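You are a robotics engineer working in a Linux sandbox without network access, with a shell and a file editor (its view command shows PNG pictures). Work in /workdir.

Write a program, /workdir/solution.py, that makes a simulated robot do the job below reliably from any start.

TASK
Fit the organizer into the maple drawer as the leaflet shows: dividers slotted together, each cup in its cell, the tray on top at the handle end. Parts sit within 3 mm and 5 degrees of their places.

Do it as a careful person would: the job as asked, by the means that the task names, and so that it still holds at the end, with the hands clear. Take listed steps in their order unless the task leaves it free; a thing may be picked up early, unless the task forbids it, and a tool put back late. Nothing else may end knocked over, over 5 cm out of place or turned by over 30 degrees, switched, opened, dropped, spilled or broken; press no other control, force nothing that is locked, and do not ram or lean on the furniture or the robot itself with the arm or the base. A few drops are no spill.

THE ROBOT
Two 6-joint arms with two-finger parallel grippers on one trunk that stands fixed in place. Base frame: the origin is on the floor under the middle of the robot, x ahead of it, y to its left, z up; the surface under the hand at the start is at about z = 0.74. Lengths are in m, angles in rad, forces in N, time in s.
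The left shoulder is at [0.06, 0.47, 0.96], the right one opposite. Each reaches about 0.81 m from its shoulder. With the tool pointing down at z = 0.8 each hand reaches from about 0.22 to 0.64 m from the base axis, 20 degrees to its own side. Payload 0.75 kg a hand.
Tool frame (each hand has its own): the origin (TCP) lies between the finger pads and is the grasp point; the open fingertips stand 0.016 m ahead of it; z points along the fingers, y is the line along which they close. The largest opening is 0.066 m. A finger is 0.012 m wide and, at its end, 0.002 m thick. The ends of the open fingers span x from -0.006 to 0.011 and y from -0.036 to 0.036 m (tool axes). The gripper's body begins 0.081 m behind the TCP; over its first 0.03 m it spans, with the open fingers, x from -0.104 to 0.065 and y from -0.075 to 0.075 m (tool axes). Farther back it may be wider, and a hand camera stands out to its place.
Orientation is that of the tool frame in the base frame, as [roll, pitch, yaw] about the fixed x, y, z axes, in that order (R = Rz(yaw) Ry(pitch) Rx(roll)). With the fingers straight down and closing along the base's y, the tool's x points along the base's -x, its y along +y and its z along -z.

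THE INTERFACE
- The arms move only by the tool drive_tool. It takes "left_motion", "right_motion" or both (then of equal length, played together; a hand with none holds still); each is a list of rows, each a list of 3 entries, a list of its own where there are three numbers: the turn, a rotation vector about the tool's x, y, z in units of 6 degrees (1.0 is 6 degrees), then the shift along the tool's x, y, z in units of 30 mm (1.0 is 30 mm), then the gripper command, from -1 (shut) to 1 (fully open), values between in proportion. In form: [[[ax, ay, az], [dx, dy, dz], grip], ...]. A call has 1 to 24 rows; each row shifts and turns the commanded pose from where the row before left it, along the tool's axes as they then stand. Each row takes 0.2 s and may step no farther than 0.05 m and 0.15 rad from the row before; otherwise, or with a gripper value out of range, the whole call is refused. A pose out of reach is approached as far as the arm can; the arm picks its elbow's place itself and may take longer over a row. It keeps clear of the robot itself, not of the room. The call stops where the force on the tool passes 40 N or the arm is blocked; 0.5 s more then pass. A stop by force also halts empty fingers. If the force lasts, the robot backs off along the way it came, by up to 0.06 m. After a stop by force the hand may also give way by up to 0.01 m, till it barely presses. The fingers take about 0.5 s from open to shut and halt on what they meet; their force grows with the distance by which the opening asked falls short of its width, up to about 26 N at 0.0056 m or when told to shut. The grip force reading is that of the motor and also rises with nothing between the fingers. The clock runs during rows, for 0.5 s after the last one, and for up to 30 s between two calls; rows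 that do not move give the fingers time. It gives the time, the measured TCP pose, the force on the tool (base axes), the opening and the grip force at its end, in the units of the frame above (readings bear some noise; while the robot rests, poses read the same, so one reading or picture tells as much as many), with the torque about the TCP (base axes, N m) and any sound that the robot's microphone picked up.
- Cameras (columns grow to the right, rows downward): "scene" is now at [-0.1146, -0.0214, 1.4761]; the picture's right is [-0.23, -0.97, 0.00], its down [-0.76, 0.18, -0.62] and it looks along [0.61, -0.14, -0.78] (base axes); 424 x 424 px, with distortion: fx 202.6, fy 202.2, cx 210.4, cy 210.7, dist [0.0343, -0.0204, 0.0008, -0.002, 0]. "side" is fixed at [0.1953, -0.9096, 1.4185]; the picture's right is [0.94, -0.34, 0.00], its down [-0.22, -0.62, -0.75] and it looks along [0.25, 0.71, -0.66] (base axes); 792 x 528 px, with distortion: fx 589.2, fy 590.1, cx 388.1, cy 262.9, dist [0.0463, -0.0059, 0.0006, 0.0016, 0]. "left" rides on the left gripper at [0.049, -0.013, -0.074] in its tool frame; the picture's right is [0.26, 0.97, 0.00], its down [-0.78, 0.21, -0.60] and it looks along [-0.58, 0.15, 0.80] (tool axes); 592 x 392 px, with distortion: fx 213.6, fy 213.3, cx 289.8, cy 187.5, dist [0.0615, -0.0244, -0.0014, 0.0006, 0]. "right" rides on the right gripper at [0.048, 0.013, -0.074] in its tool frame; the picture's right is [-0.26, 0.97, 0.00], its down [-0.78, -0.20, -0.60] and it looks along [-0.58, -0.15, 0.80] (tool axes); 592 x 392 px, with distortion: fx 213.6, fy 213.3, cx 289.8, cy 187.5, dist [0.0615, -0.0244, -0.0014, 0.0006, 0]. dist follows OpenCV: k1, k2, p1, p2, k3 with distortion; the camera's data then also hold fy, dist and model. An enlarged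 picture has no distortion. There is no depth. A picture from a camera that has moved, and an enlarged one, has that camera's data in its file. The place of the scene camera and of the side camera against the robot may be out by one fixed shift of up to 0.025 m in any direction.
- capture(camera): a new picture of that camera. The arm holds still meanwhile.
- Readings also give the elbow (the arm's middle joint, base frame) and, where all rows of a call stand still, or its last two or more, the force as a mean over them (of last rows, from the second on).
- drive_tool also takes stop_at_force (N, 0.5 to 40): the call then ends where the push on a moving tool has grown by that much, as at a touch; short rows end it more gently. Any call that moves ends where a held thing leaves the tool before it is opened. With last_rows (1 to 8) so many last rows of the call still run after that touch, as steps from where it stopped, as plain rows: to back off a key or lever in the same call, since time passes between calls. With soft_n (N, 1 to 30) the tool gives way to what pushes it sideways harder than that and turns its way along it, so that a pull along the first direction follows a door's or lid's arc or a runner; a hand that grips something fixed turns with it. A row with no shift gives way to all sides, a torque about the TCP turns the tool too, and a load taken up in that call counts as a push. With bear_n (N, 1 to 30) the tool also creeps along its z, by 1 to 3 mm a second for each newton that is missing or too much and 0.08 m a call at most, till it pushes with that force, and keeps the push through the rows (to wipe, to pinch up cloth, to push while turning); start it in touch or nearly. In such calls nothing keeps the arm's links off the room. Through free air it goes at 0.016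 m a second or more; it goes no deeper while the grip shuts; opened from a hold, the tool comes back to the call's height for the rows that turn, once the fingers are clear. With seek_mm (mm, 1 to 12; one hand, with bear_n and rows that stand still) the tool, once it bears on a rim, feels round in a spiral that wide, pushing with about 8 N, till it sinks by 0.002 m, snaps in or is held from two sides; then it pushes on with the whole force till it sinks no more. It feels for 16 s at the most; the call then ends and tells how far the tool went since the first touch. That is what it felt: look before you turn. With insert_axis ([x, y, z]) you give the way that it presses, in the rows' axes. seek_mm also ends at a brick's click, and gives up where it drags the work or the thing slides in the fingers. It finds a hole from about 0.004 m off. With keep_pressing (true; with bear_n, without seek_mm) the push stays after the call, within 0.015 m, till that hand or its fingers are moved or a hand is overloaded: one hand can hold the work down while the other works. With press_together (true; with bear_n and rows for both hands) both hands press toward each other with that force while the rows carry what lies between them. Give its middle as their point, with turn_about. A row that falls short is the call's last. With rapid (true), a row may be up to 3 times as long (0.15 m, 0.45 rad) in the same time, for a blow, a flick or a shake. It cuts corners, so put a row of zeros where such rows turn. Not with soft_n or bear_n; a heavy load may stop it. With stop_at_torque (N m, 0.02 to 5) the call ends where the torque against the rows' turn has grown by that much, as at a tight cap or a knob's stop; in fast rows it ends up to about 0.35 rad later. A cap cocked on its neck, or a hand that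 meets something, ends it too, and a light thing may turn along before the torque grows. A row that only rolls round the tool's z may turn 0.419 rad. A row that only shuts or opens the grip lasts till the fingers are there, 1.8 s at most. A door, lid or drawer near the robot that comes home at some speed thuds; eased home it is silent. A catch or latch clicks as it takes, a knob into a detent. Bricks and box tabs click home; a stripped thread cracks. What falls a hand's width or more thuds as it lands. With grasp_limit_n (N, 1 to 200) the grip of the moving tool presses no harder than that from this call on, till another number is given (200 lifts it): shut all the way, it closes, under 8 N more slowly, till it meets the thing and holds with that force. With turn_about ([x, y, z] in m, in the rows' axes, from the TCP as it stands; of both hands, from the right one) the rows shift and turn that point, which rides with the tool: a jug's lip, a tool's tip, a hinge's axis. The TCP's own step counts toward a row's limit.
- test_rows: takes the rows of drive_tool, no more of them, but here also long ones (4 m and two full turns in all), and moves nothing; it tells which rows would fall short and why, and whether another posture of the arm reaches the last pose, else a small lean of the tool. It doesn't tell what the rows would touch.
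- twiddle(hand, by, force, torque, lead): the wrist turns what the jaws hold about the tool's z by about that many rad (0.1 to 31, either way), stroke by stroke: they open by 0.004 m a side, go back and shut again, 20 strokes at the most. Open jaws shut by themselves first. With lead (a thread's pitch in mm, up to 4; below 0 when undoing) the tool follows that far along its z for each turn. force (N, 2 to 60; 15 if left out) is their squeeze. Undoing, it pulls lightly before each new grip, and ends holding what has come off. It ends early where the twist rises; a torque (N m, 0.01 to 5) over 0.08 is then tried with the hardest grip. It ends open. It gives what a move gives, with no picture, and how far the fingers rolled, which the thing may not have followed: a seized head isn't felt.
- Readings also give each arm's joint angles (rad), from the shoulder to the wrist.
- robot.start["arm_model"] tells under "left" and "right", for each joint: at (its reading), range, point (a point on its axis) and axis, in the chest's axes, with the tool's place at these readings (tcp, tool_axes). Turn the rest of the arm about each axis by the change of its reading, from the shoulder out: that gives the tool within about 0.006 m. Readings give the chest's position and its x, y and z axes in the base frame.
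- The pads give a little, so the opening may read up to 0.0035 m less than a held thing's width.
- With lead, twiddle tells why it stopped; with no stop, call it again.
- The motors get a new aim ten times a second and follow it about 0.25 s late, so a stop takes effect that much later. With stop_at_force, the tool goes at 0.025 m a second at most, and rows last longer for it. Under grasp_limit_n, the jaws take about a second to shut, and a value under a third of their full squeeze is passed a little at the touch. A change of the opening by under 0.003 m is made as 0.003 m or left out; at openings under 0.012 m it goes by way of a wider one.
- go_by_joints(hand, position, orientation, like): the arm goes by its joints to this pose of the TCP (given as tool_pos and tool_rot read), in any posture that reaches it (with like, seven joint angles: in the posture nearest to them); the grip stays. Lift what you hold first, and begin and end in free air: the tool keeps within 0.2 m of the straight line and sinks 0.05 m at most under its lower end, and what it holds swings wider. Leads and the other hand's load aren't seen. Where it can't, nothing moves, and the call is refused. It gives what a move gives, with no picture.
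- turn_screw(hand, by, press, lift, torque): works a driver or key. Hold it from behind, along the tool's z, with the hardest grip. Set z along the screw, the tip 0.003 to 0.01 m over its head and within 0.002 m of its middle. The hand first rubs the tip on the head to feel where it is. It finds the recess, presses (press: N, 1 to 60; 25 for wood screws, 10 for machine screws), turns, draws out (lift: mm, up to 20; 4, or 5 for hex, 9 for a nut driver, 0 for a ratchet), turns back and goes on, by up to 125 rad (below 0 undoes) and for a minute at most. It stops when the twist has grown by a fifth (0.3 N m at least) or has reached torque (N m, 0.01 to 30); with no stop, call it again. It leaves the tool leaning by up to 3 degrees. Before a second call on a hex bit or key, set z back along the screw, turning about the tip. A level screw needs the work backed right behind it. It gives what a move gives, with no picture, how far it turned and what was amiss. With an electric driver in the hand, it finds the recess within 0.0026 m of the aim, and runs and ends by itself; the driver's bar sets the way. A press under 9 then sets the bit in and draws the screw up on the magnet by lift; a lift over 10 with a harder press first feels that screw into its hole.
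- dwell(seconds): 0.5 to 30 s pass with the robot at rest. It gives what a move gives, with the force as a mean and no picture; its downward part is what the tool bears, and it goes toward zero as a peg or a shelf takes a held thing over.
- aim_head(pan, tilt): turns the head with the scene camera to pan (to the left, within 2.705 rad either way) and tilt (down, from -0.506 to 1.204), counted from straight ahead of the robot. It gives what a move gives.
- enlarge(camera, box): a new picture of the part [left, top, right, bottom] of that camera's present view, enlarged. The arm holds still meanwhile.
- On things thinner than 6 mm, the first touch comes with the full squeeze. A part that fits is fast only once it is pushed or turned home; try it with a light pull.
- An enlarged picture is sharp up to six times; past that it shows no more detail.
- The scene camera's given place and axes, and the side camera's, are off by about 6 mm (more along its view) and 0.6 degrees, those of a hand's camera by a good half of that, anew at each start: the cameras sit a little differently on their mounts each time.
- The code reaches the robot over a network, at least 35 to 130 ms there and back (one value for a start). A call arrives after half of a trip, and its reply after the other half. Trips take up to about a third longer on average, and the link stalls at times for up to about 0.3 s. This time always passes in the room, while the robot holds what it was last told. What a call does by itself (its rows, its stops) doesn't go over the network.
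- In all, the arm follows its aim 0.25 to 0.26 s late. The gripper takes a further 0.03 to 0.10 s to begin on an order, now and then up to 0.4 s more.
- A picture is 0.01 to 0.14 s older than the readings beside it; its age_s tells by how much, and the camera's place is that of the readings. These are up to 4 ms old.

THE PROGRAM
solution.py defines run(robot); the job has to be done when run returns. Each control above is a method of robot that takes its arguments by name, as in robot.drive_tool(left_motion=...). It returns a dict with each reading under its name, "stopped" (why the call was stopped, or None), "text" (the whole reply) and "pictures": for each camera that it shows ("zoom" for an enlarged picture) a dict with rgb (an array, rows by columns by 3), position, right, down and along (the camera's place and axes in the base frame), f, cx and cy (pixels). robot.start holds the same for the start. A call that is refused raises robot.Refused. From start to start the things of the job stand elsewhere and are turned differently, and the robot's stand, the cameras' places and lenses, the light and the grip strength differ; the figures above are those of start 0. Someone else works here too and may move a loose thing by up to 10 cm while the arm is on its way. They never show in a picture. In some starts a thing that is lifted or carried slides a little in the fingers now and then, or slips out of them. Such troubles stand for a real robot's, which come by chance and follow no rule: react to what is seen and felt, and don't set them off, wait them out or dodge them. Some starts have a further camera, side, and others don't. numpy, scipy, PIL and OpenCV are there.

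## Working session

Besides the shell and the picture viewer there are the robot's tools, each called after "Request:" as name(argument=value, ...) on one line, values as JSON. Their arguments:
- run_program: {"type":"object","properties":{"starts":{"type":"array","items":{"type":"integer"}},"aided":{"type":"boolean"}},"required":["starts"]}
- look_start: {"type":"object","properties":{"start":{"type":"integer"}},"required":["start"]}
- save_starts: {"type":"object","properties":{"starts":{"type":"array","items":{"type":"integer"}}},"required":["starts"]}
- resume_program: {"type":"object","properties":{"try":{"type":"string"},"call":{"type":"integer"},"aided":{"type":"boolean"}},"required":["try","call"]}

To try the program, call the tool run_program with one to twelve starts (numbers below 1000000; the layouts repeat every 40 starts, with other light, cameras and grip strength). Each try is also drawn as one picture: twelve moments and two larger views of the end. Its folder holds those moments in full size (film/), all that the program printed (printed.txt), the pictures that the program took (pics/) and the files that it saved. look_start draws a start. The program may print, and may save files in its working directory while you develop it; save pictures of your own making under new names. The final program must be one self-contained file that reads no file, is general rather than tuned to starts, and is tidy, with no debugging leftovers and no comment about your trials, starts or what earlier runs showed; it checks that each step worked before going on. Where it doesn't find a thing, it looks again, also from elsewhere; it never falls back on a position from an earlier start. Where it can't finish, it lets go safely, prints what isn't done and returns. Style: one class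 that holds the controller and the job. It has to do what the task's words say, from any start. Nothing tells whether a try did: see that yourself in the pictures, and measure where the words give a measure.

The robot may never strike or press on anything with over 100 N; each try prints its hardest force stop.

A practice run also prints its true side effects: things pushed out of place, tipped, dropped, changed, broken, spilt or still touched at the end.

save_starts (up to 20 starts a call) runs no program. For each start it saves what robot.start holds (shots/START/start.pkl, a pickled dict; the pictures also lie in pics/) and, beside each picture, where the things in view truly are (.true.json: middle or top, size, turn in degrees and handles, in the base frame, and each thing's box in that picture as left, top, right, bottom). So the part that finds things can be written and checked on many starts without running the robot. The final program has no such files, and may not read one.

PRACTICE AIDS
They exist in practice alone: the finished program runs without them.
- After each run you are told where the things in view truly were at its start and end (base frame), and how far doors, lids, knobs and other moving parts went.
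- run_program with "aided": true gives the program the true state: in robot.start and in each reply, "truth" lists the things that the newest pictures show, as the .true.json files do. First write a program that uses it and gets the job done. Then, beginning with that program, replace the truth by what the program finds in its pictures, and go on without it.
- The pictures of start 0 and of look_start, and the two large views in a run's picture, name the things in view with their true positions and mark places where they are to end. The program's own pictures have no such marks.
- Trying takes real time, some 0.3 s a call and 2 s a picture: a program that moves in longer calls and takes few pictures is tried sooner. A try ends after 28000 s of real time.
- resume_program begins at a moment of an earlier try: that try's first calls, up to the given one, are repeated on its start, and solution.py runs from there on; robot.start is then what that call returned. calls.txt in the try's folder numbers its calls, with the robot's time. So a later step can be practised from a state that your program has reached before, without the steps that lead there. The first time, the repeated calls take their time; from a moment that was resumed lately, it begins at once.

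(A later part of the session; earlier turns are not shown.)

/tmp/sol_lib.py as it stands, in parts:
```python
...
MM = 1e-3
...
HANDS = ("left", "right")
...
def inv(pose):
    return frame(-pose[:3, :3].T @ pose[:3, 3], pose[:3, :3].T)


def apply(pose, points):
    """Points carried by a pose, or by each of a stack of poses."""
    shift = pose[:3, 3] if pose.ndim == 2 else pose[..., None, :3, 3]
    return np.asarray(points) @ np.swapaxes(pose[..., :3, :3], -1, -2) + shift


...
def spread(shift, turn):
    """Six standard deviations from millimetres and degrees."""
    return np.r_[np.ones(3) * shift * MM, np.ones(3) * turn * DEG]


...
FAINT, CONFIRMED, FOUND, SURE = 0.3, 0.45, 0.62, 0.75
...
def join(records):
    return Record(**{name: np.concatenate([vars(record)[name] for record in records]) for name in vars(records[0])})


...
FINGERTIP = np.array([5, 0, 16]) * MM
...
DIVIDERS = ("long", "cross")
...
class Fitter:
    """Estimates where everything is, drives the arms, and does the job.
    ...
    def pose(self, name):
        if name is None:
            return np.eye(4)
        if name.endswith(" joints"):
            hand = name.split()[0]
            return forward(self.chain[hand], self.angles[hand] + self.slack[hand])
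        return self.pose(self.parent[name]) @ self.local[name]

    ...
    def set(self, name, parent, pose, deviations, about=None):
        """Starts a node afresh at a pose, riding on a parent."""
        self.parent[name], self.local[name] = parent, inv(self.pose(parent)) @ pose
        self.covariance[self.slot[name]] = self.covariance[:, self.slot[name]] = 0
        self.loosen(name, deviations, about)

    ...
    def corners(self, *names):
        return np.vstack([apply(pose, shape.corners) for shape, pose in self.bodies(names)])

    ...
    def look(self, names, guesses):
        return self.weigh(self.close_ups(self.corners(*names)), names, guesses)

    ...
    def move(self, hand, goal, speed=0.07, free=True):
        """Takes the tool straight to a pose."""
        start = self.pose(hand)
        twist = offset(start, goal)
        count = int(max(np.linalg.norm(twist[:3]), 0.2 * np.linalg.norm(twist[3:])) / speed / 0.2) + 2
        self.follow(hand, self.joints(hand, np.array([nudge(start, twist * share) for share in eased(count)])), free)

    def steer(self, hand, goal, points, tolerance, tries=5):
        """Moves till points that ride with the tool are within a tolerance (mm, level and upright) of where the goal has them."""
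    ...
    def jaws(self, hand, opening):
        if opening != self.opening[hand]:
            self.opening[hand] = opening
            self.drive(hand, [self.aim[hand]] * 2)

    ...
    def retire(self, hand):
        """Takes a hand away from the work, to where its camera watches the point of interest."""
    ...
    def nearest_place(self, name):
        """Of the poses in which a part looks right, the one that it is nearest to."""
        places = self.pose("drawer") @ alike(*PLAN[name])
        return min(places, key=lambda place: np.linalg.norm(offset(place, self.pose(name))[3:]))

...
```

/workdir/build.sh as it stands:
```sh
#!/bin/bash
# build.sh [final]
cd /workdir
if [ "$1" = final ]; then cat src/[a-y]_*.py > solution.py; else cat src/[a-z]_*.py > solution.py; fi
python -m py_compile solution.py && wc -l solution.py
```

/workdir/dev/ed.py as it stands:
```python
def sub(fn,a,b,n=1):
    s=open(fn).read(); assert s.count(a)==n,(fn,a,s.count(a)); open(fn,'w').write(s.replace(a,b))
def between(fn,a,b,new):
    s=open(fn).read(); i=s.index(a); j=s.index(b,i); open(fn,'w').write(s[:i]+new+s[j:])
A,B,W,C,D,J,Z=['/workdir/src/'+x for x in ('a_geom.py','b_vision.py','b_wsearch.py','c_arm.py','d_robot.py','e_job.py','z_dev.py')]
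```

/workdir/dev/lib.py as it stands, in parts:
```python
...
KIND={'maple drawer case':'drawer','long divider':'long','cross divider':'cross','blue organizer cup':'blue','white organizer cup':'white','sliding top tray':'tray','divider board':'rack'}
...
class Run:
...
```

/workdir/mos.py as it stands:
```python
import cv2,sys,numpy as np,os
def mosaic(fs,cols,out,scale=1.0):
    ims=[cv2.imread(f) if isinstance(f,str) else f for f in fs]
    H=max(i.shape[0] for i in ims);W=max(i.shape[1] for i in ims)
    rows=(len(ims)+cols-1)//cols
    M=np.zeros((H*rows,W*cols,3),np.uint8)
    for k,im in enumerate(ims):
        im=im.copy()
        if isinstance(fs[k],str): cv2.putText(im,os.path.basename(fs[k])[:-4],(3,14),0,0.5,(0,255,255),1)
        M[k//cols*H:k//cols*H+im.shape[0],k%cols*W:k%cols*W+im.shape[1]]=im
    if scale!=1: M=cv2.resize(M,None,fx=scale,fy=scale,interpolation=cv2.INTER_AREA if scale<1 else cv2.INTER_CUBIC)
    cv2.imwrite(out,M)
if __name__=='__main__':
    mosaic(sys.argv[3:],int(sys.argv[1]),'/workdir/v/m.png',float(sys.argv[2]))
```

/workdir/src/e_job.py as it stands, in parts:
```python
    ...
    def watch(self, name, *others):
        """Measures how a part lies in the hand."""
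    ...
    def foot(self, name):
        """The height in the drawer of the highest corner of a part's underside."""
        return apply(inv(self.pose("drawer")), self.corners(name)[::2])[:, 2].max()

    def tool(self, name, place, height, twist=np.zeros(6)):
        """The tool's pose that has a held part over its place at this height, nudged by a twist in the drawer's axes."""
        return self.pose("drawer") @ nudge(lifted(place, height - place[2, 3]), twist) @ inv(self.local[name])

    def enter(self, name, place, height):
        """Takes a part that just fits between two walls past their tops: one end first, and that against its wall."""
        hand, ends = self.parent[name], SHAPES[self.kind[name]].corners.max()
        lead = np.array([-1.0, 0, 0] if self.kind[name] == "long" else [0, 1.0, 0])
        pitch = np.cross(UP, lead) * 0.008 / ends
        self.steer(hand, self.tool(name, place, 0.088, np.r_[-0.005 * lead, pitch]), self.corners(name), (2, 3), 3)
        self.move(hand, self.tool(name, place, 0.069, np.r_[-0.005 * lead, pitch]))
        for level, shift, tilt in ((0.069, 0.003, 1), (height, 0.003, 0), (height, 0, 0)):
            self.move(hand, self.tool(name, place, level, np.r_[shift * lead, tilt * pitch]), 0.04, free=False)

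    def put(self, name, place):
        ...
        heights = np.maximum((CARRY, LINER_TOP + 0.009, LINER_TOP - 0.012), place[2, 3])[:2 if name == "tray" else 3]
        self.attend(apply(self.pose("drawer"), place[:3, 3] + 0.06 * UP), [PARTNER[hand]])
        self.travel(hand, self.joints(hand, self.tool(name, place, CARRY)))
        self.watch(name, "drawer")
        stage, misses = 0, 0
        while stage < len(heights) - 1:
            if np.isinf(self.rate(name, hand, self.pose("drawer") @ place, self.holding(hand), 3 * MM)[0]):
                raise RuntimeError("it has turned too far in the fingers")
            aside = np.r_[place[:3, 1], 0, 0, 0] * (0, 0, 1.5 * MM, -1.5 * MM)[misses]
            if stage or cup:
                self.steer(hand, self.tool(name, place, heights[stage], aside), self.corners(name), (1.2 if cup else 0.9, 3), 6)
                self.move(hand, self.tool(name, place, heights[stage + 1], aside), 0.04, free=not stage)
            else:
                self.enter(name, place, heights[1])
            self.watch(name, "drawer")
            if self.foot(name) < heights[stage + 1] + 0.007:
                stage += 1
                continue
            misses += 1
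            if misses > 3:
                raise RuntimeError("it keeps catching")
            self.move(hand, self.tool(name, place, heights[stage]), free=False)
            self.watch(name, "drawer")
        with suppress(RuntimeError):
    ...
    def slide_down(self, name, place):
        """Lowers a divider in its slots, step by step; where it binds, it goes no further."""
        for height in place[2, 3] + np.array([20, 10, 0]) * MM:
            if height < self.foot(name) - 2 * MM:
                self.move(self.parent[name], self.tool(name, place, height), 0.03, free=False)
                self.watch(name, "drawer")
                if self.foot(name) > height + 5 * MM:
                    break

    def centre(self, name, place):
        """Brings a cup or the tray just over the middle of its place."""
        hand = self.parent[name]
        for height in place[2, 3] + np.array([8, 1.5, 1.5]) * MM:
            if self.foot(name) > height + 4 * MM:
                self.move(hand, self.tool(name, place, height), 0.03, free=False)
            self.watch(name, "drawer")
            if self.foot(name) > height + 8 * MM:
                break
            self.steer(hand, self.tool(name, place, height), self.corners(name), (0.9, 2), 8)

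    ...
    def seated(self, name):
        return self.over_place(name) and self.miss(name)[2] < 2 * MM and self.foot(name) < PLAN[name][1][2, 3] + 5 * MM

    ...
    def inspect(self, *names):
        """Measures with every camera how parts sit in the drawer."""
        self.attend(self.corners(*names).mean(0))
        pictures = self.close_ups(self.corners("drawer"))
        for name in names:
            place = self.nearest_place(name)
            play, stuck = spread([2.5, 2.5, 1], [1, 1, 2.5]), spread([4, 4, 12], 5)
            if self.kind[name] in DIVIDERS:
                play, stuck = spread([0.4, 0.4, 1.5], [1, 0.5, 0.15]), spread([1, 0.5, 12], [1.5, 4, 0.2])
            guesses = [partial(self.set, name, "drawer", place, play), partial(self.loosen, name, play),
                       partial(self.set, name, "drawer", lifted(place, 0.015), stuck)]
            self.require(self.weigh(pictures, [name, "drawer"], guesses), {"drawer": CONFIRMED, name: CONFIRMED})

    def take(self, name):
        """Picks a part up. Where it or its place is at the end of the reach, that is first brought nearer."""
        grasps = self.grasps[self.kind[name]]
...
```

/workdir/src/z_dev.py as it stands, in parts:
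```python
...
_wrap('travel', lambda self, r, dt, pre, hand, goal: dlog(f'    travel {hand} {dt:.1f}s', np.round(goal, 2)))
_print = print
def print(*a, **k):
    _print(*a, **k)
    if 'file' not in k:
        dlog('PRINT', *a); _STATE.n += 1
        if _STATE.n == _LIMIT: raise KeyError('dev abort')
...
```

View /workdir/runs/018_start114/fit471.jpg

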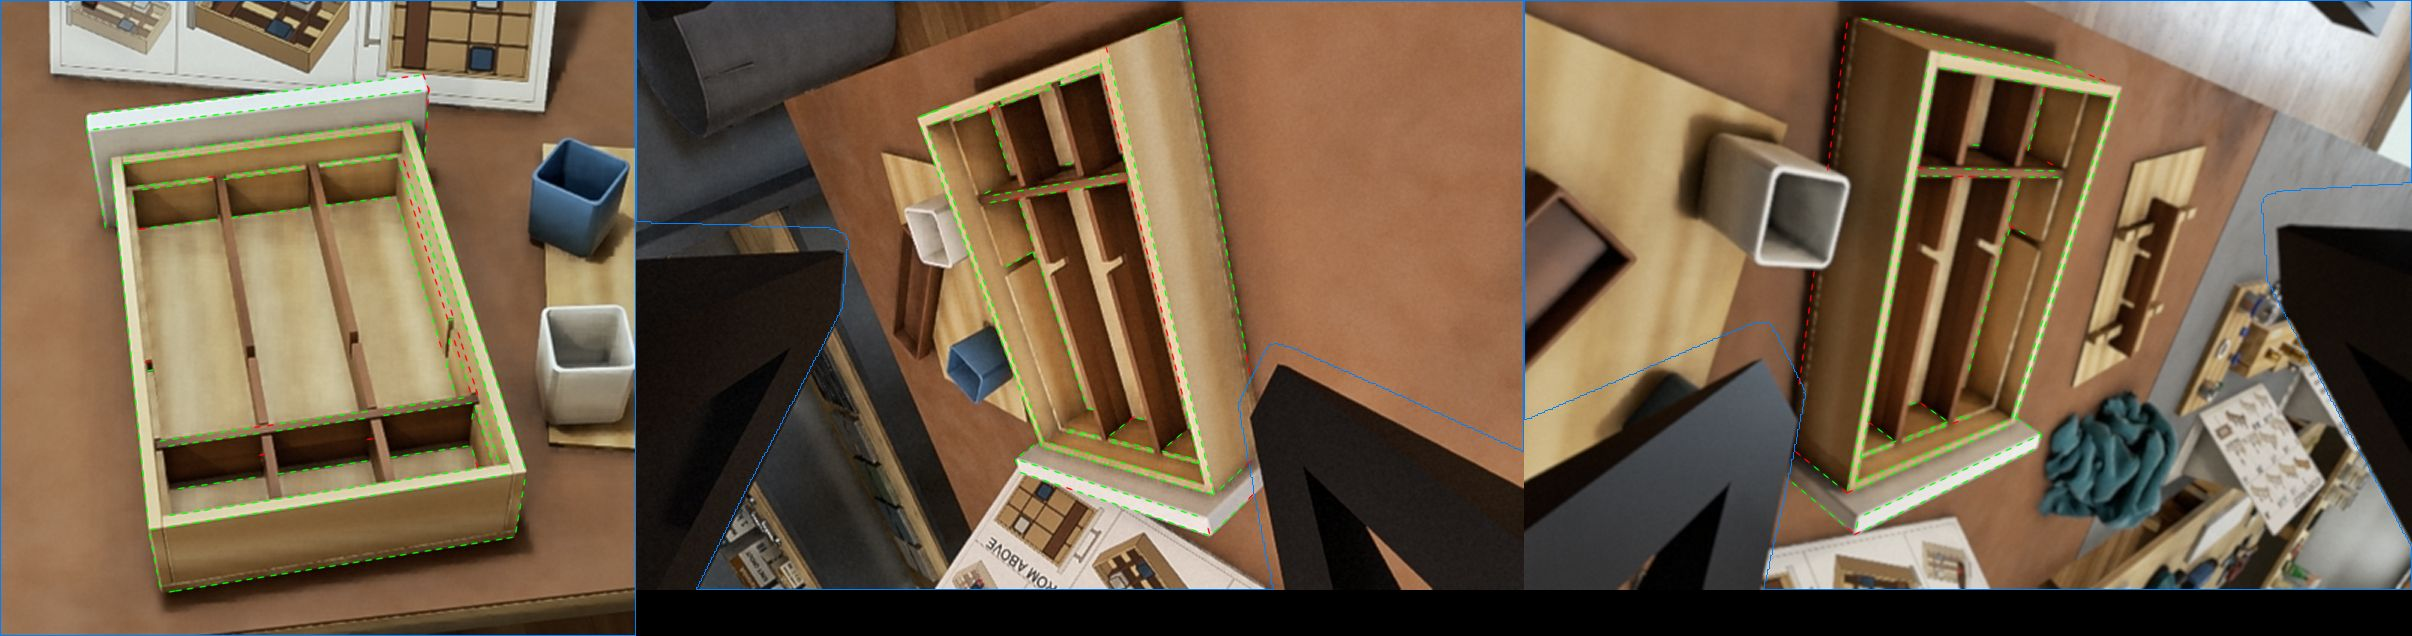

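```bash
cd /workdir; for s in 87 94 96 114; do echo == $s; awk '/PUT \[.(white|blue) cup/,/INSTALL/' runs/018_start$s/dev.txt | grep -v 'travel\|INSTALL\|INSPECT' | sed 's/look.*slr//; s/ D:.*rel/ rel/; s/ sd .*//; s/ q \[.*//' | tr -s ' ' | awk '/LET_GO/{for(i=n-4;i<=n;i++)print b[i%50]; p=1} {n++; b[n%50]=$0; if(p&&/rel/){print "   END", $0; p=0}}'; grep 'PLAN .* cup' runs/018_start$s/dev.txt | cut -c1-130; done
```

```text
== 87
[434] mv r n3 d7.3 err [ 0.3 -0.4 -1.1]
[437] wc:56/78/100 rel [ 0.8 0.2 0.5 -0.2 -0.1 -0.1]
[438] mv r n2 d1.3 err [0.6 0.3 1.2]
[439] mv r n2 d1.4 err [-0.2 0.4 0.5]
[442] wc:59/78/98 rel [-0. 0. 1.7 -0. 0.2 0.2]
   END [450] wc:94/91/100 rel [-1.5 -0.9 0. -0.6 -0.3 -0.3]
[536] bc:0/88/89 rel [-0.6 -1. 24.7 -0.6 0.9 -0.2]
[537] mv r n2 d1.6 err [-0.8 0.3 -0.2]
[538] mv r n2 d0.8 err [-0.8 -0.1 -1.2]
[539] mv r n2 d1.4 err [-0.9 0.7 0.6]
[540] mv r n2 d1.2 err [ 0.5 -0. 1.1]
   END [547] bc:92/88/100 rel [-1.3 -0.3 -0.7 -0.2 0.1 -2.4]
[393] PLAN white cup 1.2s cost 1.7 right tip [26. -8. 44.] z [ 0.    0.09 -1.  ] w 3 z 0.008
[409] PLAN white cup 0.0s cost 0.5 right tip [26. -7. 43.] z [-0.    0.09 -1.  ] w 0 z 0.008
[486] PLAN blue cup 0.8s cost 9.5 right tip [ 0.  0. 44.] z [ 0.64  0.   -0.77] w 55 z 0.030
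[501] PLAN blue cup 0.3s cost 8.3 right tip [ 1. -0. 43.] z [ 0.64 -0.   -0.76] w 0 z 0.030
== 94
[475] mv l n2 d2.6 err [ 0.7 -0.6 0.3]
[476] mv l n2 d0.9 err [-0.2 -0.6 -1.5]
[477] mv l n2 d1.7 err [ 0. 0.3 -1.1]
[480] wc:80/87/50 rel [ 0.7 1. -0. -0.2 -0. -0.1]
[481] mv l n2 d1.9 err [-0.1 -0.6 1.3]
   END [489] wc:76/95/100 rel [-1. 2.2 -0.6 0.2 -0.3 0.2]
[551] mv r n2 d1.0 err [0.9 1.2 5.1]
[552] mv r n2 d5.4 err [ 0.7 -0.8 -0.5]
[553] mv r n2 d1.1 err [0.7 0.4 6.1]
[554] mv r n2 d6.1 err [-1.5 -1.3 -2.6]
[555] mv r n2 d3.3 err [ 0. -0.5 -1. ]
   END [562] bc:100/86/100 rel [ 1.4 1.3 -0.8 0.8 0.1 0.1]
[393] PLAN white cup 5.3s cost 10.5 right tip [ 0.  8. 25.] z [ 0.   -0.87 -0.5 ] w 54 > tip [ -8. -26.  44.] z [-0.5   0.   -0.87
[409] PLAN white cup 0.7s cost 10.6 right tip [ 0.  8. 24.] z [-0.   -0.87 -0.49] w 0 > tip [ -8. -26.  44.] z [-0.5   0.   -0.87]
[436] PLAN white cup 0.0s cost 1.4 left tip [ -7. -26.  43.] z [-0.5   0.   -0.87] w 0 z 0.008
[494] PLAN blue cup 1.3s cost 10.4 right tip [ 0.  0. 44.] z [ 0.    0.71 -0.71] w 55 z 0.030
[511] PLAN blue cup 0.1s cost 8.9 right tip [ 0. -1. 45.] z [-0.    0.71 -0.7 ] w 0 z 0.030
== 96
[441] wc:70/50/75 rel [-0.1 0.3 7.1 -0.4 0.2 -0. ]
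[442] mv r n2 d5.5 err [-0. -0.4 -0.4]
[445] wc:71/60/91 rel [-0.6 0.3 1.1 0.1 0.3 -0. ]
[448] wc:75/33/89 rel [-0.3 -0.6 -0.3 -0.1 0.4 -0. ]
[449] mv r n2 d2.1 err [0.2 0.4 0.5]
   END [457] wc:73/75/90 rel [-1. 1.4 -0.8 0.5 0.4 0.3]
[505] bc:89/83/68 rel [-0.2 -0.4 2. 0.6 -0.1 0.2]
[506] mv r n2 d1.3 err [-0.1 1.2 0.6]
[507] mv r n2 d1.3 err [ 0.3 -0.2 1.3]
[508] mv r n2 d1.4 err [-0.1 -0.7 1. ]
[511] bc:84/83/72 rel [ 0.2 0.1 2.7 0.1 -0. -0.1]
   END [519] bc:100/92/89 rel [ 0.9 -0.9 -0.6 0.7 -0.9 -0.4]
[404] PLAN white cup 1.3s cost 1.3 right tip [26. -8. 44.] z [ 0.  0. -1.] w 3 z 0.008
[420] PLAN white cup 0.0s cost 0.1 right tip [26. -9. 44.] z [ 0.  0. -1.] w 0 z 0.008
[461] PLAN blue cup 2.3s cost 1.5 right tip [-26.   8.  44.] z [ 0.  0. -1.] w 3 z 0.008
[477] PLAN blue cup 0.0s cost 0.5 right tip [-26.   7.  42.] z [-0.  0. -1.] w 0 z 0.008
== 114
[576] mv r n2 d1.9 err [ 0.3 -0.8 0.6]
[577] mv r n2 d1.0 err [-0.4 -0.8 0.2]
[578] mv r n2 d0.9 err [1.4 1.6 0. ]
[579] mv r n2 d2.2 err [ 0.1 0.1 -0.3]
[582] wc:36/100/92 rel [-0.2 0.1 0.7 0. -0.3 -0.1]
   END [589] wc:93/90/79 rel [-0.7 0.1 -0.2 0.4 0.3 -1. ]
[636] mv r n2 d0.5 err [-0.6 -0.3 0.3]
[639] bc:43/68/93 rel [ 1.6 0. 1.3 0. -1. 0.1]
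[640] mv r n2 d0.4 err [ 0.9 -0.8 -0.2]
[641] mv r n2 d1.3 err [-0.4 0.8 0.3]
[642] mv r n2 d0.9 err [-0.6 -0. -0.1]
   END [650] bc:97/81/100 rel [ 1.3 0.3 -0.1 0.7 -0.4 -0.1]
[535] PLAN white cup 2.6s cost 1.0 right tip [26.  8. 44.] z [ 0.  0. -1.] w 3 z 0.008
[550] PLAN white cup 0.0s cost 0.0 right tip [26.  8. 44.] z [-0.    0.01 -1.  ] w 0 z 0.008
[594] PLAN blue cup 2.0s cost 1.8 right tip [ 0. 26. 44.] z [ 0.17  0.   -0.98] w 3 z 0.008
[610] PLAN blue cup 0.0s cost 0.5 right tip [ 2. 26. 44.] z [ 0.18  0.   -0.98] w 0 z 0.008
```

```bash
cd /workdir; cat > dev/t42.py <<'EOF'
# cups: estimate minus truth, before and after release, in the cup's frame; truth movement at release
from lib import *
for d in sys.argv[1:]:
    R=Run(d); log=R.L['log']; f=R.f
    def tr(call,name):
        T=log[call-1][2].get('truth'); T=T['things'] if isinstance(T,dict) else T
        return {KIND.get(t['name']):np.array(t['centre']) for t in T}
    for name in ('white cup','blue cup'):
        S=[s for s in R.snaps if s.get('names')==[name,'drawer']]
        k=[i for i,s in enumerate(S) if s['post']['parent'][name]=='drawer'][0]
        out=[]
        for s in S[k-2:k+1]:
            vars(f).update(deepcopy(s['post'])); P=f.nearest_place(name); t=tr(s['call'],name)
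            c=f.corners(name).mean(0); D=apply(f.pose('drawer'),np.array([-.0275,0,.05]))
            e=P[:3,:3].T@(c-apply(P,np.array([0,0,.03])))*1e3
            tt=P[:3,:3].T@(t[f.kind[name]]-t['drawer']+D-apply(P,np.array([0,0,.03])))*1e3
            out.append(f'est {np.round(e,1)} true {np.round(tt,1)}')
            if f.parent[name] in HANDS: g=np.round(apply(inv(f.local[name]),FINGERTIP)*1e3); gz=np.round(inv(f.local[name])[:3,:3].T[[0,2]],1).tolist()
        print(d[-3:],name[:2],g,gz,' | '.join(out))
EOF
cd dev; python t42.py 018_start87 018_start94 018_start96 018_start114 017_start73 016_start13 016_start17 2>&1 | tr -s ' '
```

```text
t87 wh [26. -8. 43.] [[0.0, 1.0, 0.1], [-0.0, 0.1, -1.0]] est [0.8 0.3 0.5] true [0.5 0.2 1.1] | est [0. 0.1 1.7] true [0.5 0.2 2.1] | est [-1.6 -0.6 0. ] true [-1.7 -0.2 0.1]
t87 bl [ 1. -0. 42.] [[0.8, -0.0, 0.6], [0.6, 0.0, -0.8]] est [ 1. -0. 25.5] true [ 0.3 1.6 25.1] | est [-0.1 -0.7 24.7] true [-0. 0.6 24.1] | est [-1.3 -0.2 -0.7] true [-1.3 -0. 0.1]
t94 wh [ -7. -25. 43.] [[-0.9, -0.0, 0.5], [-0.5, 0.0, -0.9]] est [ 0.5 2.1 -0.1] true [-0.2 2. 0.1] | est [ 0.7 1.1 -0. ] true [0.8 1. 0.1] | est [-1.2 2.1 -0.6] true [-2.2 2.1 0.1]
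t94 bl [-2. -0. 45.] [[-0.0, 0.7, 0.7], [0.0, 0.7, -0.7]] est [-1.2 -0.9 21.7] true [-1. -1.4 21.9] | est [ 0.3 0.8 23.2] true [ 0. 0.6 23.9] | est [ 1.4 0.9 -0.8] true [ 1. -0.4 -0.1]
t96 wh [26. -8. 44.] [[0.0, 1.0, 0.0], [-0.0, 0.0, -1.0]] est [-0.4 0.3 1.1] true [-0.8 0.8 0.6] | est [-0.1 -0.6 -0.3] true [-0.7 -0.2 -0.4] | est [-0.8 1.1 -0.8] true [-0.8 0.8 -0.4]
t96 bl [-26. 7. 42.] [[-0.0, -1.0, 0.0], [0.0, -0.0, -1.0]] est [-0.3 -0.7 2. ] true [-0.8 -1.4 1.7] | est [0.2 0. 2.7] true [ 0.3 -0.4 2.7] | est [ 0.4 -1.3 -0.6] true [-0.8 -1.4 -0.3]
114 wh [26. 7. 43.] [[0.0, 1.0, -0.0], [-0.0, -0.0, -1.0]] est [1.6 1. 0.3] true [ 0.4 1.3 -0.1] | est [-0.4 0.1 0.7] true [-1.6 0.4 0.9] | est [-0.5 -0.1 -0.2] true [-1.6 0.3 -0.1]
114 bl [ 2. 26. 44.] [[1.0, 0.0, 0.2], [0.2, -0.0, -1.0]] est [-0.1 -0.6 1.3] true [-0.1 -0.2 1.1] | est [1.1 0. 1.3] true [ 0.9 -0.3 1.1] | est [ 1.1 -0.1 -0.1] true [ 0.9 -0.3 0.1]
t73 wh [27. -1. 44.] [[-0.0, 0.9, 0.3], [-0.0, 0.3, -0.9]] est [0.4 0.6 7. ] true [-0.4 1.3 9. ] | est [ 1.7 -1.4 -0.3] true [ 1.4 -0.9 2. ] | est [ 2.1 -1.7 -1.4] true [1.5 0.1 0. ]
t73 bl [-0. -0. 44.] [[0.0, -1.0, 0.3], [0.0, -0.3, -1.0]] est [-0.7 -1.5 10. ] true [ 0.3 -2.1 10.6] | est [0. 0.6 1.8] true [ 0.6 -0.1 2.5] | est [ 1.6 2. -1.6] true [ 0.8 0.9 -0.5]
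t13 wh [-0. 0. 43.] [[-1.0, 0.0, 0.3], [-0.3, -0.0, -1.0]] est [-0.6 -0.7 6.4] true [-1.6 -2.6 6.1] | est [-1.1 -1.1 1.2] true [-1.6 -2.7 1.1] | est [-1.9 -2. -1. ] true [-2.6 -2.6 0.1]
t13 bl [ 0. 1. 45.] [[-1.0, -0.0, 0.0], [-0.0, -0.0, -1.0]] est [-2.6 -1.3 3.3] true [-2.4 0.4 4.5] | est [-0. -0.2 -2.3] true [-0.4 1.4 -0.5] | est [-0.6 1.9 -1.3] true [-0.4 1.4 -0.5]
t17 wh [26. -0. 43.] [[0.0, 0.9, 0.3], [-0.0, 0.3, -0.9]] est [ 1. -2.4 3.3] true [-0.4 -1.6 4. ] | est [-0.1 1.2 -0.6] true [-1.4 1.4 0. ] | est [-0.7 1.8 -1.2] true [-1.4 2.5 0. ]
t17 bl [-26. -8. 43.] [[-0.0, -0.9, 0.5], [0.0, -0.5, -0.9]] est [0.4 1.4 7. ] true [ 1.6 -1.4 6.7] | est [ 0.5 -1.9 1.2] true [ 1.6 -2.5 1.7] | est [ 1.7 -3.3 -1.5] true [ 1.6 -3.5 -0.3]
```

```bash
cd /workdir; cat > /tmp/e.py <<'EOF'
import sys; sys.path.insert(0,'/workdir/dev')
from ed import *
sub(J,'''    def enter(self, name, place, height):''','''    def guided(self, name, place, height, aside=0.0):
        """As `tool`, but a part that reaches from wall to wall is left where the walls keep it along its length."""
        length = place[:3, int(name == "tray")] * ("cup" not in name)
        along = np.clip((inv(self.pose("drawer")) @ self.pose(name) - place)[:3, 3] @ length, -2.5 * MM, 2.5 * MM)
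        return self.tool(name, place, height, np.r_[along * length + aside * place[:3, 1], 0, 0, 0])

    def enter(self, name, place, height):''')
sub(J,'''            aside = np.r_[place[:3, 1], 0, 0, 0] * (0, 0, 1.5 * MM, -1.5 * MM)[misses]
            if stage or cup:
                self.steer(hand, self.tool(name, place, heights[stage], aside), self.corners(name), (1.2 if cup else 0.9, 3), 6)
                self.move(hand, self.tool(name, place, heights[stage + 1], aside), 0.04, free=not stage)
''','''            aside = (0, 0, 1.2 * MM, -1.2 * MM)[misses]
            if stage or cup:
                self.steer(hand, self.guided(name, place, heights[stage], aside), self.corners(name), (1.2 if cup else 0.9, 3), 6)
                self.move(hand, self.guided(name, place, heights[stage + 1], aside), 0.04, free=not stage)
''')
sub(J,'''            if self.foot(name) < heights[stage + 1] + 0.007:''','''            if self.foot(name) < heights[stage + 1] + 0.009:''')
sub(J,'''self.move(self.parent[name], self.tool(name, place, height), 0.03, free=False)''','''self.move(self.parent[name], self.guided(name, place, height), 0.03, free=False)''')
sub(J,'''                self.move(hand, self.tool(name, place, height), 0.03, free=False)
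            self.watch(name, "drawer")
            if self.foot(name) > height + 8 * MM:
                break
            self.steer(hand, self.tool(name, place, height), self.corners(name), (0.9, 2), 8)''','''                self.move(hand, self.guided(name, place, height), 0.03, free=False)
            self.watch(name, "drawer")
            if self.foot(name) > height + 8 * MM:
                break
            self.steer(hand, self.guided(name, place, height), self.corners(name), (0.9, 2), 8)''')
sub(J,'''play, stuck = spread([2.5, 2.5, 1], [1, 1, 2.5]), spread([4, 4, 12], 5)''','''play, stuck = spread([2.5, 2.5, 0.6], [0.3, 0.3, 2.5]), spread([4, 4, 12], 5)''')
sub(J,'''{"drawer": CONFIRMED, name: CONFIRMED})
''','''{"drawer": CONFIRMED, name: CONFIRMED})
            if self.kind[name] in DIVIDERS and self.seated(name):
                self.set(name, "drawer", place, play / 2)
''')
sub(Z,'''_print = print
''','''_let_go = Fitter.let_go
def _let_go2(self, name, parent):
    if 'cup' in name and parent:
        hand = self.parent[name]; self.watch(name, 'drawer'); self.set(name, parent, self.pose(name), spread(1.5, 1.5))
        for o in (self.grip[hand].opening, 0.0, self.grip[hand].opening):
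            self.jaws(hand, o); self.look([name, 'drawer'], [partial(self.loosen, name, spread(1.5, 1.5))])
        self.retire(hand)
    else: _let_go(self, name, parent)
Fitter.let_go = _let_go2
_print = print
''')
EOF
python /tmp/e.py; ./build.sh; grep -n 'heights\[stage + 1\] + ' src/e_job.py
```

```text
1713 solution.py
308:            if self.foot(name) < heights[stage + 1] + 0.009:
```

Request:
run_program(starts=[98,101,85,118], aided=true)

```text
start 98: the program ran to its end; ended at 1060 s after 656 calls; force stops 0; side effects: none; picture: runs/019_start98/film.png
truly, at the start (base frame, m): maple drawer case middle [0.455, -0.072, 0.79], turned 84.0 degrees; long divider middle [0.489, 0.35, 0.766], turned -13.0 degrees; cross divider middle [0.47, 0.268, 0.766], turned -13.0 degrees; long divider middle [0.48, 0.309, 0.766], turned -13.0 degrees; cross divider middle [0.461, 0.227, 0.766], turned -13.0 degrees; blue organizer cup middle [0.553, -0.35, 0.776], turned 77.0 degrees; white organizer cup middle [0.382, -0.329, 0.776], turned 136.0 degrees; sliding top tray middle [0.483, -0.487, 0.757], turned -78.0 degrees; divider board middle [0.475, 0.288, 0.75], turned -103.0 degrees; cup board middle [0.492, -0.4, 0.743], turned -95.0 degrees
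truly, at the end (base frame, m): maple drawer case middle [0.456, -0.073, 0.79], turned 84.0 degrees; long divider middle [0.424, -0.042, 0.768], turned 84.0 degrees; cross divider middle [0.461, -0.026, 0.768], turned -6.0 degrees; long divider middle [0.493, -0.049, 0.768], turned 83.0 degrees; cross divider middle [0.469, 0.038, 0.768], turned 174.0 degrees; blue organizer cup middle [0.533, 0.0, 0.778], turned 174.0 degrees; white organizer cup middle [0.395, 0.015, 0.778], turned -96.0 degrees; sliding top tray middle [0.447, -0.145, 0.799], turned 84.0 degrees; divider board middle [0.475, 0.288, 0.75], turned -103.0 degrees; cup board middle [0.492, -0.4, 0.743], turned -95.0 degrees
second long divider: it keeps catching
second long divider: it has turned too far in the fingers
Every part is in its place.
real 2267 cpu 368 calls 656 sim 1059.7

start 101: the program ran to its end; ended at 906 s after 570 calls; force stops 0; side effects: none; picture: runs/019_start101/film.png
truly, at the start (base frame, m): maple drawer case middle [0.576, -0.061, 0.79], turned -93.0 degrees; long divider middle [0.575, 0.352, 0.766], turned -3.0 degrees; cross divider middle [0.57, 0.268, 0.766], turned -3.0 degrees; long divider middle [0.573, 0.31, 0.766], turned -3.0 degrees; cross divider middle [0.568, 0.226, 0.766], turned -3.0 degrees; blue organizer cup middle [0.747, -0.351, 0.774], turned -105.0 degrees; white organizer cup middle [0.511, -0.331, 0.776], turned -102.0 degrees; sliding top tray middle [0.585, -0.465, 0.757], turned -101.0 degrees; cup board middle [0.595, -0.419, 0.743], turned -101.0 degrees
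truly, at the end (base frame, m): maple drawer case middle [0.576, -0.061, 0.79], turned -93.0 degrees; long divider middle [0.61, -0.09, 0.768], turned -93.0 degrees; cross divider middle [0.575, -0.108, 0.768], turned 177.0 degrees; long divider middle [0.54, -0.087, 0.768], turned -92.0 degrees; cross divider middle [0.572, -0.173, 0.768], turned 177.0 degrees; blue organizer cup middle [0.739, -0.265, 0.77], turned -96.0 degrees; white organizer cup middle [0.643, -0.143, 0.778], turned -2.0 degrees; sliding top tray middle [0.585, -0.465, 0.757], turned -101.0 degrees; divider board middle [0.571, 0.288, 0.75], turned -93.0 degrees; cup board middle [0.595, -0.419, 0.743], turned -101.0 degrees
blue cup: the blue cup isn't where it was
blue cup: no way to carry it
blue cup: no way to carry it
blue cup: no way to carry it
blue cup: no way to carry it
blue cup: no way to carry it
blue cup: no way to carry it
= old(self, *a, **k)
  File "solution.py", line 1274, in plan
    raise RuntimeError("no way to carry it")
RuntimeError: no way to carry it

During handling of the above exception, another exception occurred:

Traceback (most recent call last):
  File "solution.py", line 1708, in run
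    try: f.work()
         ~~~~~~^^
  File "solution.py", line 1582, in work
    print(f"{name}: {trouble}")
    ~~~~~^^^^^^^^^^^^^^^^^^^^^^
  File "solution.py", line 1703, in print
    if _STATE.n == _LIMIT: raise KeyError('dev abort')
                           ^^^^^^^^^^^^^^^^^^^^^^^^^^^
KeyError: 'dev abort'

real 1928 cpu 286 calls 570 sim 886.4

start 85: the program ran to its end; ended at 1064 s after 692 calls; force stops 0; side effects: none; picture: runs/019_start85/film.png
truly, at the start (base frame, m): maple drawer case middle [0.475, -0.022, 0.79], turned 90.0 degrees; long divider middle [0.421, 0.4, 0.766], turned 6.0 degrees; cross divider middle [0.43, 0.316, 0.766], turned 6.0 degrees; long divider middle [0.425, 0.358, 0.766], turned 6.0 degrees; cross divider middle [0.434, 0.275, 0.766], turned 6.0 degrees; blue organizer cup middle [0.584, -0.349, 0.776], turned 97.0 degrees; white organizer cup middle [0.407, -0.284, 0.776], turned 124.0 degrees; sliding top tray middle [0.521, -0.434, 0.757], turned -104.0 degrees; divider board middle [0.427, 0.337, 0.75], turned -84.0 degrees; cup board middle [0.532, -0.388, 0.743], turned -104.0 degrees
truly, at the end (base frame, m): maple drawer case middle [0.475, -0.022, 0.79], turned 90.0 degrees; long divider middle [0.44, 0.005, 0.768], turned 90.0 degrees; cross divider middle [0.475, 0.025, 0.768], turned -180.0 degrees; long divider middle [0.51, 0.005, 0.768], turned 90.0 degrees; cross divider middle [0.475, 0.09, 0.768], turned -180.0 degrees; blue organizer cup middle [0.543, 0.056, 0.778], turned 90.0 degrees; white organizer cup middle [0.406, 0.058, 0.778], turned -89.0 degrees; sliding top tray middle [0.475, -0.095, 0.799], turned -90.0 degrees; divider board middle [0.427, 0.336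, 0.75], turned -84.0 degrees; cup board middle [0.532, -0.388, 0.743], turned -104.0 degrees
tray: the tray isn't where it was
Every part is in its place.
real 2290 cpu 409 calls 692 sim 1063.6

start 118: the program ran to its end; ended at 1090 s after 667 calls; force stops 0; side effects: none; picture: runs/019_start118/film.png
truly, at the start (base frame, m): maple drawer case middle [0.585, -0.049, 0.79], turned -94.0 degrees; long divider middle [0.576, 0.339, 0.766], turned 1.0 degrees; cross divider middle [0.577, 0.255, 0.766], turned 1.0 degrees; long divider middle [0.577, 0.297, 0.766], turned 1.0 degrees; cross divider middle [0.578, 0.213, 0.766], turned 1.0 degrees; blue organizer cup middle [0.639, -0.332, 0.775], turned 59.0 degrees; white organizer cup middle [0.527, -0.352, 0.775], turned 99.0 degrees; sliding top tray middle [0.623, -0.473, 0.757], turned -88.0 degrees
truly, at the end (base frame, m): maple drawer case middle [0.585, -0.048, 0.79], turned -94.0 degrees; long divider middle [0.619, -0.078, 0.768], turned -94.0 degrees; cross divider middle [0.583, -0.095, 0.768], turned 176.0 degrees; long divider middle [0.549, -0.074, 0.768], turned -94.0 degrees; cross divider middle [0.578, -0.161, 0.768], turned 176.0 degrees; blue organizer cup middle [0.513, -0.123, 0.778], turned 87.0 degrees; white organizer cup middle [0.65, -0.132, 0.778], turned -3.0 degrees; sliding top tray middle [0.591, 0.023, 0.799], turned 87.0 degrees; cup board middle [0.573, -0.439, 0.743], turned -81.0 degrees; divider board middle [0.577, 0.275, 0.75], turned -89.0 degrees
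Every part is in its place.
real 2220 cpu 314 calls 667 sim 1089.6
```

```bash
cd /workdir; cut -c1-230 runs/019_start101/dev.txt | grep -v ' mv \|travel\|jaws' | awk '/INSTALL \[.blue/{p=1} p' | head -30; for s in 98 101 85 118; do echo == $s; awk '/LET_GO \[.(white|blue) cup/,/INSTALL/' runs/019_start$s/dev.txt | grep 'look\|LET' | sed 's/look.*slr//; s/ D:.*rel/ rel/; s/ sd .*vs/ vs/; s/ q \[.*//' | tr -s ' '; grep 'PLAN .* cup' runs/019_start$s/dev.txt | grep 'w 0' | cut -c1-130; done
```

```text
[500] INSTALL ['blue cup'] t=853.1
[504]   look 0.5s slr bc:92/94/88 = 0.90 [108, 112] inn [-0.1  2.2  1.3  0.1 -0.   0.1]   vs truth [ 5  2 -1] tilt 10
[504] PLAN blue cup 1.5s cost 10.0 right tip [ 0.  0. 44.] z [ 0.   -0.71 -0.71] w 55 RELAY
[504] GRASP ['blue cup', 'right'] t=862.4
[509]   look 0.5s slr bc:0/2/1 = 0.02 [-38, -37] inn [0. 0. 0. 0. 0. 0.]   vs truth [ 13 -84   3] tilt 0
[509] FORGET ['blue cup'] t=872.3
[509] PRINT blue cup: the blue cup isn't where it was
[512] INSTALL ['blue cup'] t=882.2
[515] LOCATE ['blue cup'] t=882.2
[518]   look 0.4s slr bc:0/2/1 = 0.01 [-40] inn [ 0.75 -0.35  0.74]   vs truth [ 12 -89   3] tilt 0
[522]   look 1.9s slr bc:90/94/94 = 0.91 [110, 113, 110] inn [ 0.74 -0.26  0.74]   vs truth [ 4  2 -1] tilt 0
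[525]   look 0.4s slr bc:89/98/92 = 0.92 [106, 106] inn [ 0.1  0.1  0.1 -0.  -0.  -0.1]   vs truth [ 4  2 -1] tilt 0
[525] FORGET ['blue cup'] t=886.4
[525] PRINT blue cup: no way to carry it
[525] INSTALL ['blue cup'] t=886.4
[528] LOCATE ['blue cup'] t=886.4
[531]   look 0.2s slr bc:89/94/93 = 0.91 [105] inn [ 0.74 -0.26  0.74]   vs truth [ 4  2 -1] tilt 0
[534]   look 0.6s slr bc:89/95/91 = 0.91 [104, 106] inn [ 0.1  0.1  0.  -0.  -0.  -0.1]   vs truth [ 4  2 -1] tilt 0
[534] FORGET ['blue cup'] t=886.4
[534] PRINT blue cup: no way to carry it
[534] INSTALL ['blue cup'] t=886.4
[537] LOCATE ['blue cup'] t=886.4
[540]   look 0.2s slr bc:89/94/95 = 0.92 [108] inn [ 0.74 -0.26  0.74]   vs truth [ 4  2 -1] tilt 0
[543]   look 0.3s slr bc:89/94/93 = 0.91 [111, 112] inn [-0.   0.1  0.1  0.  -0.  -0. ]   vs truth [ 4  2 -1] tilt 0
[543] FORGET ['blue cup'] t=886.4
[543] PRINT blue cup: no way to carry it
[543] INSTALL ['blue cup'] t=886.4
[546] LOCATE ['blue cup'] t=886.4
[549]   look 0.3s slr bc:89/91/97 = 0.91 [106] inn [ 0.74 -0.26  0.74]   vs truth [ 5  2 -1] tilt 0
[552]   look 0.3s slr bc:89/98/97 = 0.94 [108, 108] inn [-0.1 -0.   0.1 -0.1 -0.  -0. ]   vs truth [ 5  2 -1] tilt 0
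== 98
[465] PLAN white cup 0.0s cost 0.6 right tip [ 8. 26. 43.] z [-0. -0. -1.] w 0 z 0.008
[539] PLAN blue cup 0.0s cost 1.2 right tip [26. -8. 45.] z [-0.   -0.5  -0.87] w 0 z 0.008
== 101
[439] PLAN white cup 0.0s cost 1.4 right tip [-9. 26. 43.] z [-0.5  -0.   -0.86] w 0 z 0.008
== 85
[338] PLAN white cup 0.0s cost 0.8 right tip [-0. 26. 44.] z [-0.34  0.   -0.94] w 0 z 0.008
[426] PLAN blue cup 0.8s cost 9.0 right tip [-0. -6. 25.] z [ 0.    0.77 -0.64] w 0 > tip [ 0. 26. 44.] z [ 0.34  0.   -0.94] w 3 
[450] PLAN blue cup 0.0s cost 0.8 left tip [ 0. 26. 44.] z [ 0.35 -0.   -0.94] w 0 z 0.008
[532] PLAN blue cup 0.0s cost 1.1 left tip [-26.  -1.  44.] z [-0.   -0.26 -0.96] w 0 z 0.008
== 118
[426] PLAN white cup 0.0s cost 0.9 right tip [26.  8. 45.] z [-0.    0.5  -0.87] w 0 z 0.008
[517] PLAN blue cup 0.0s cost 0.1 right tip [-26.   7.  45.] z [ 0.   -0.09 -1.  ] w 0 z 0.008
```

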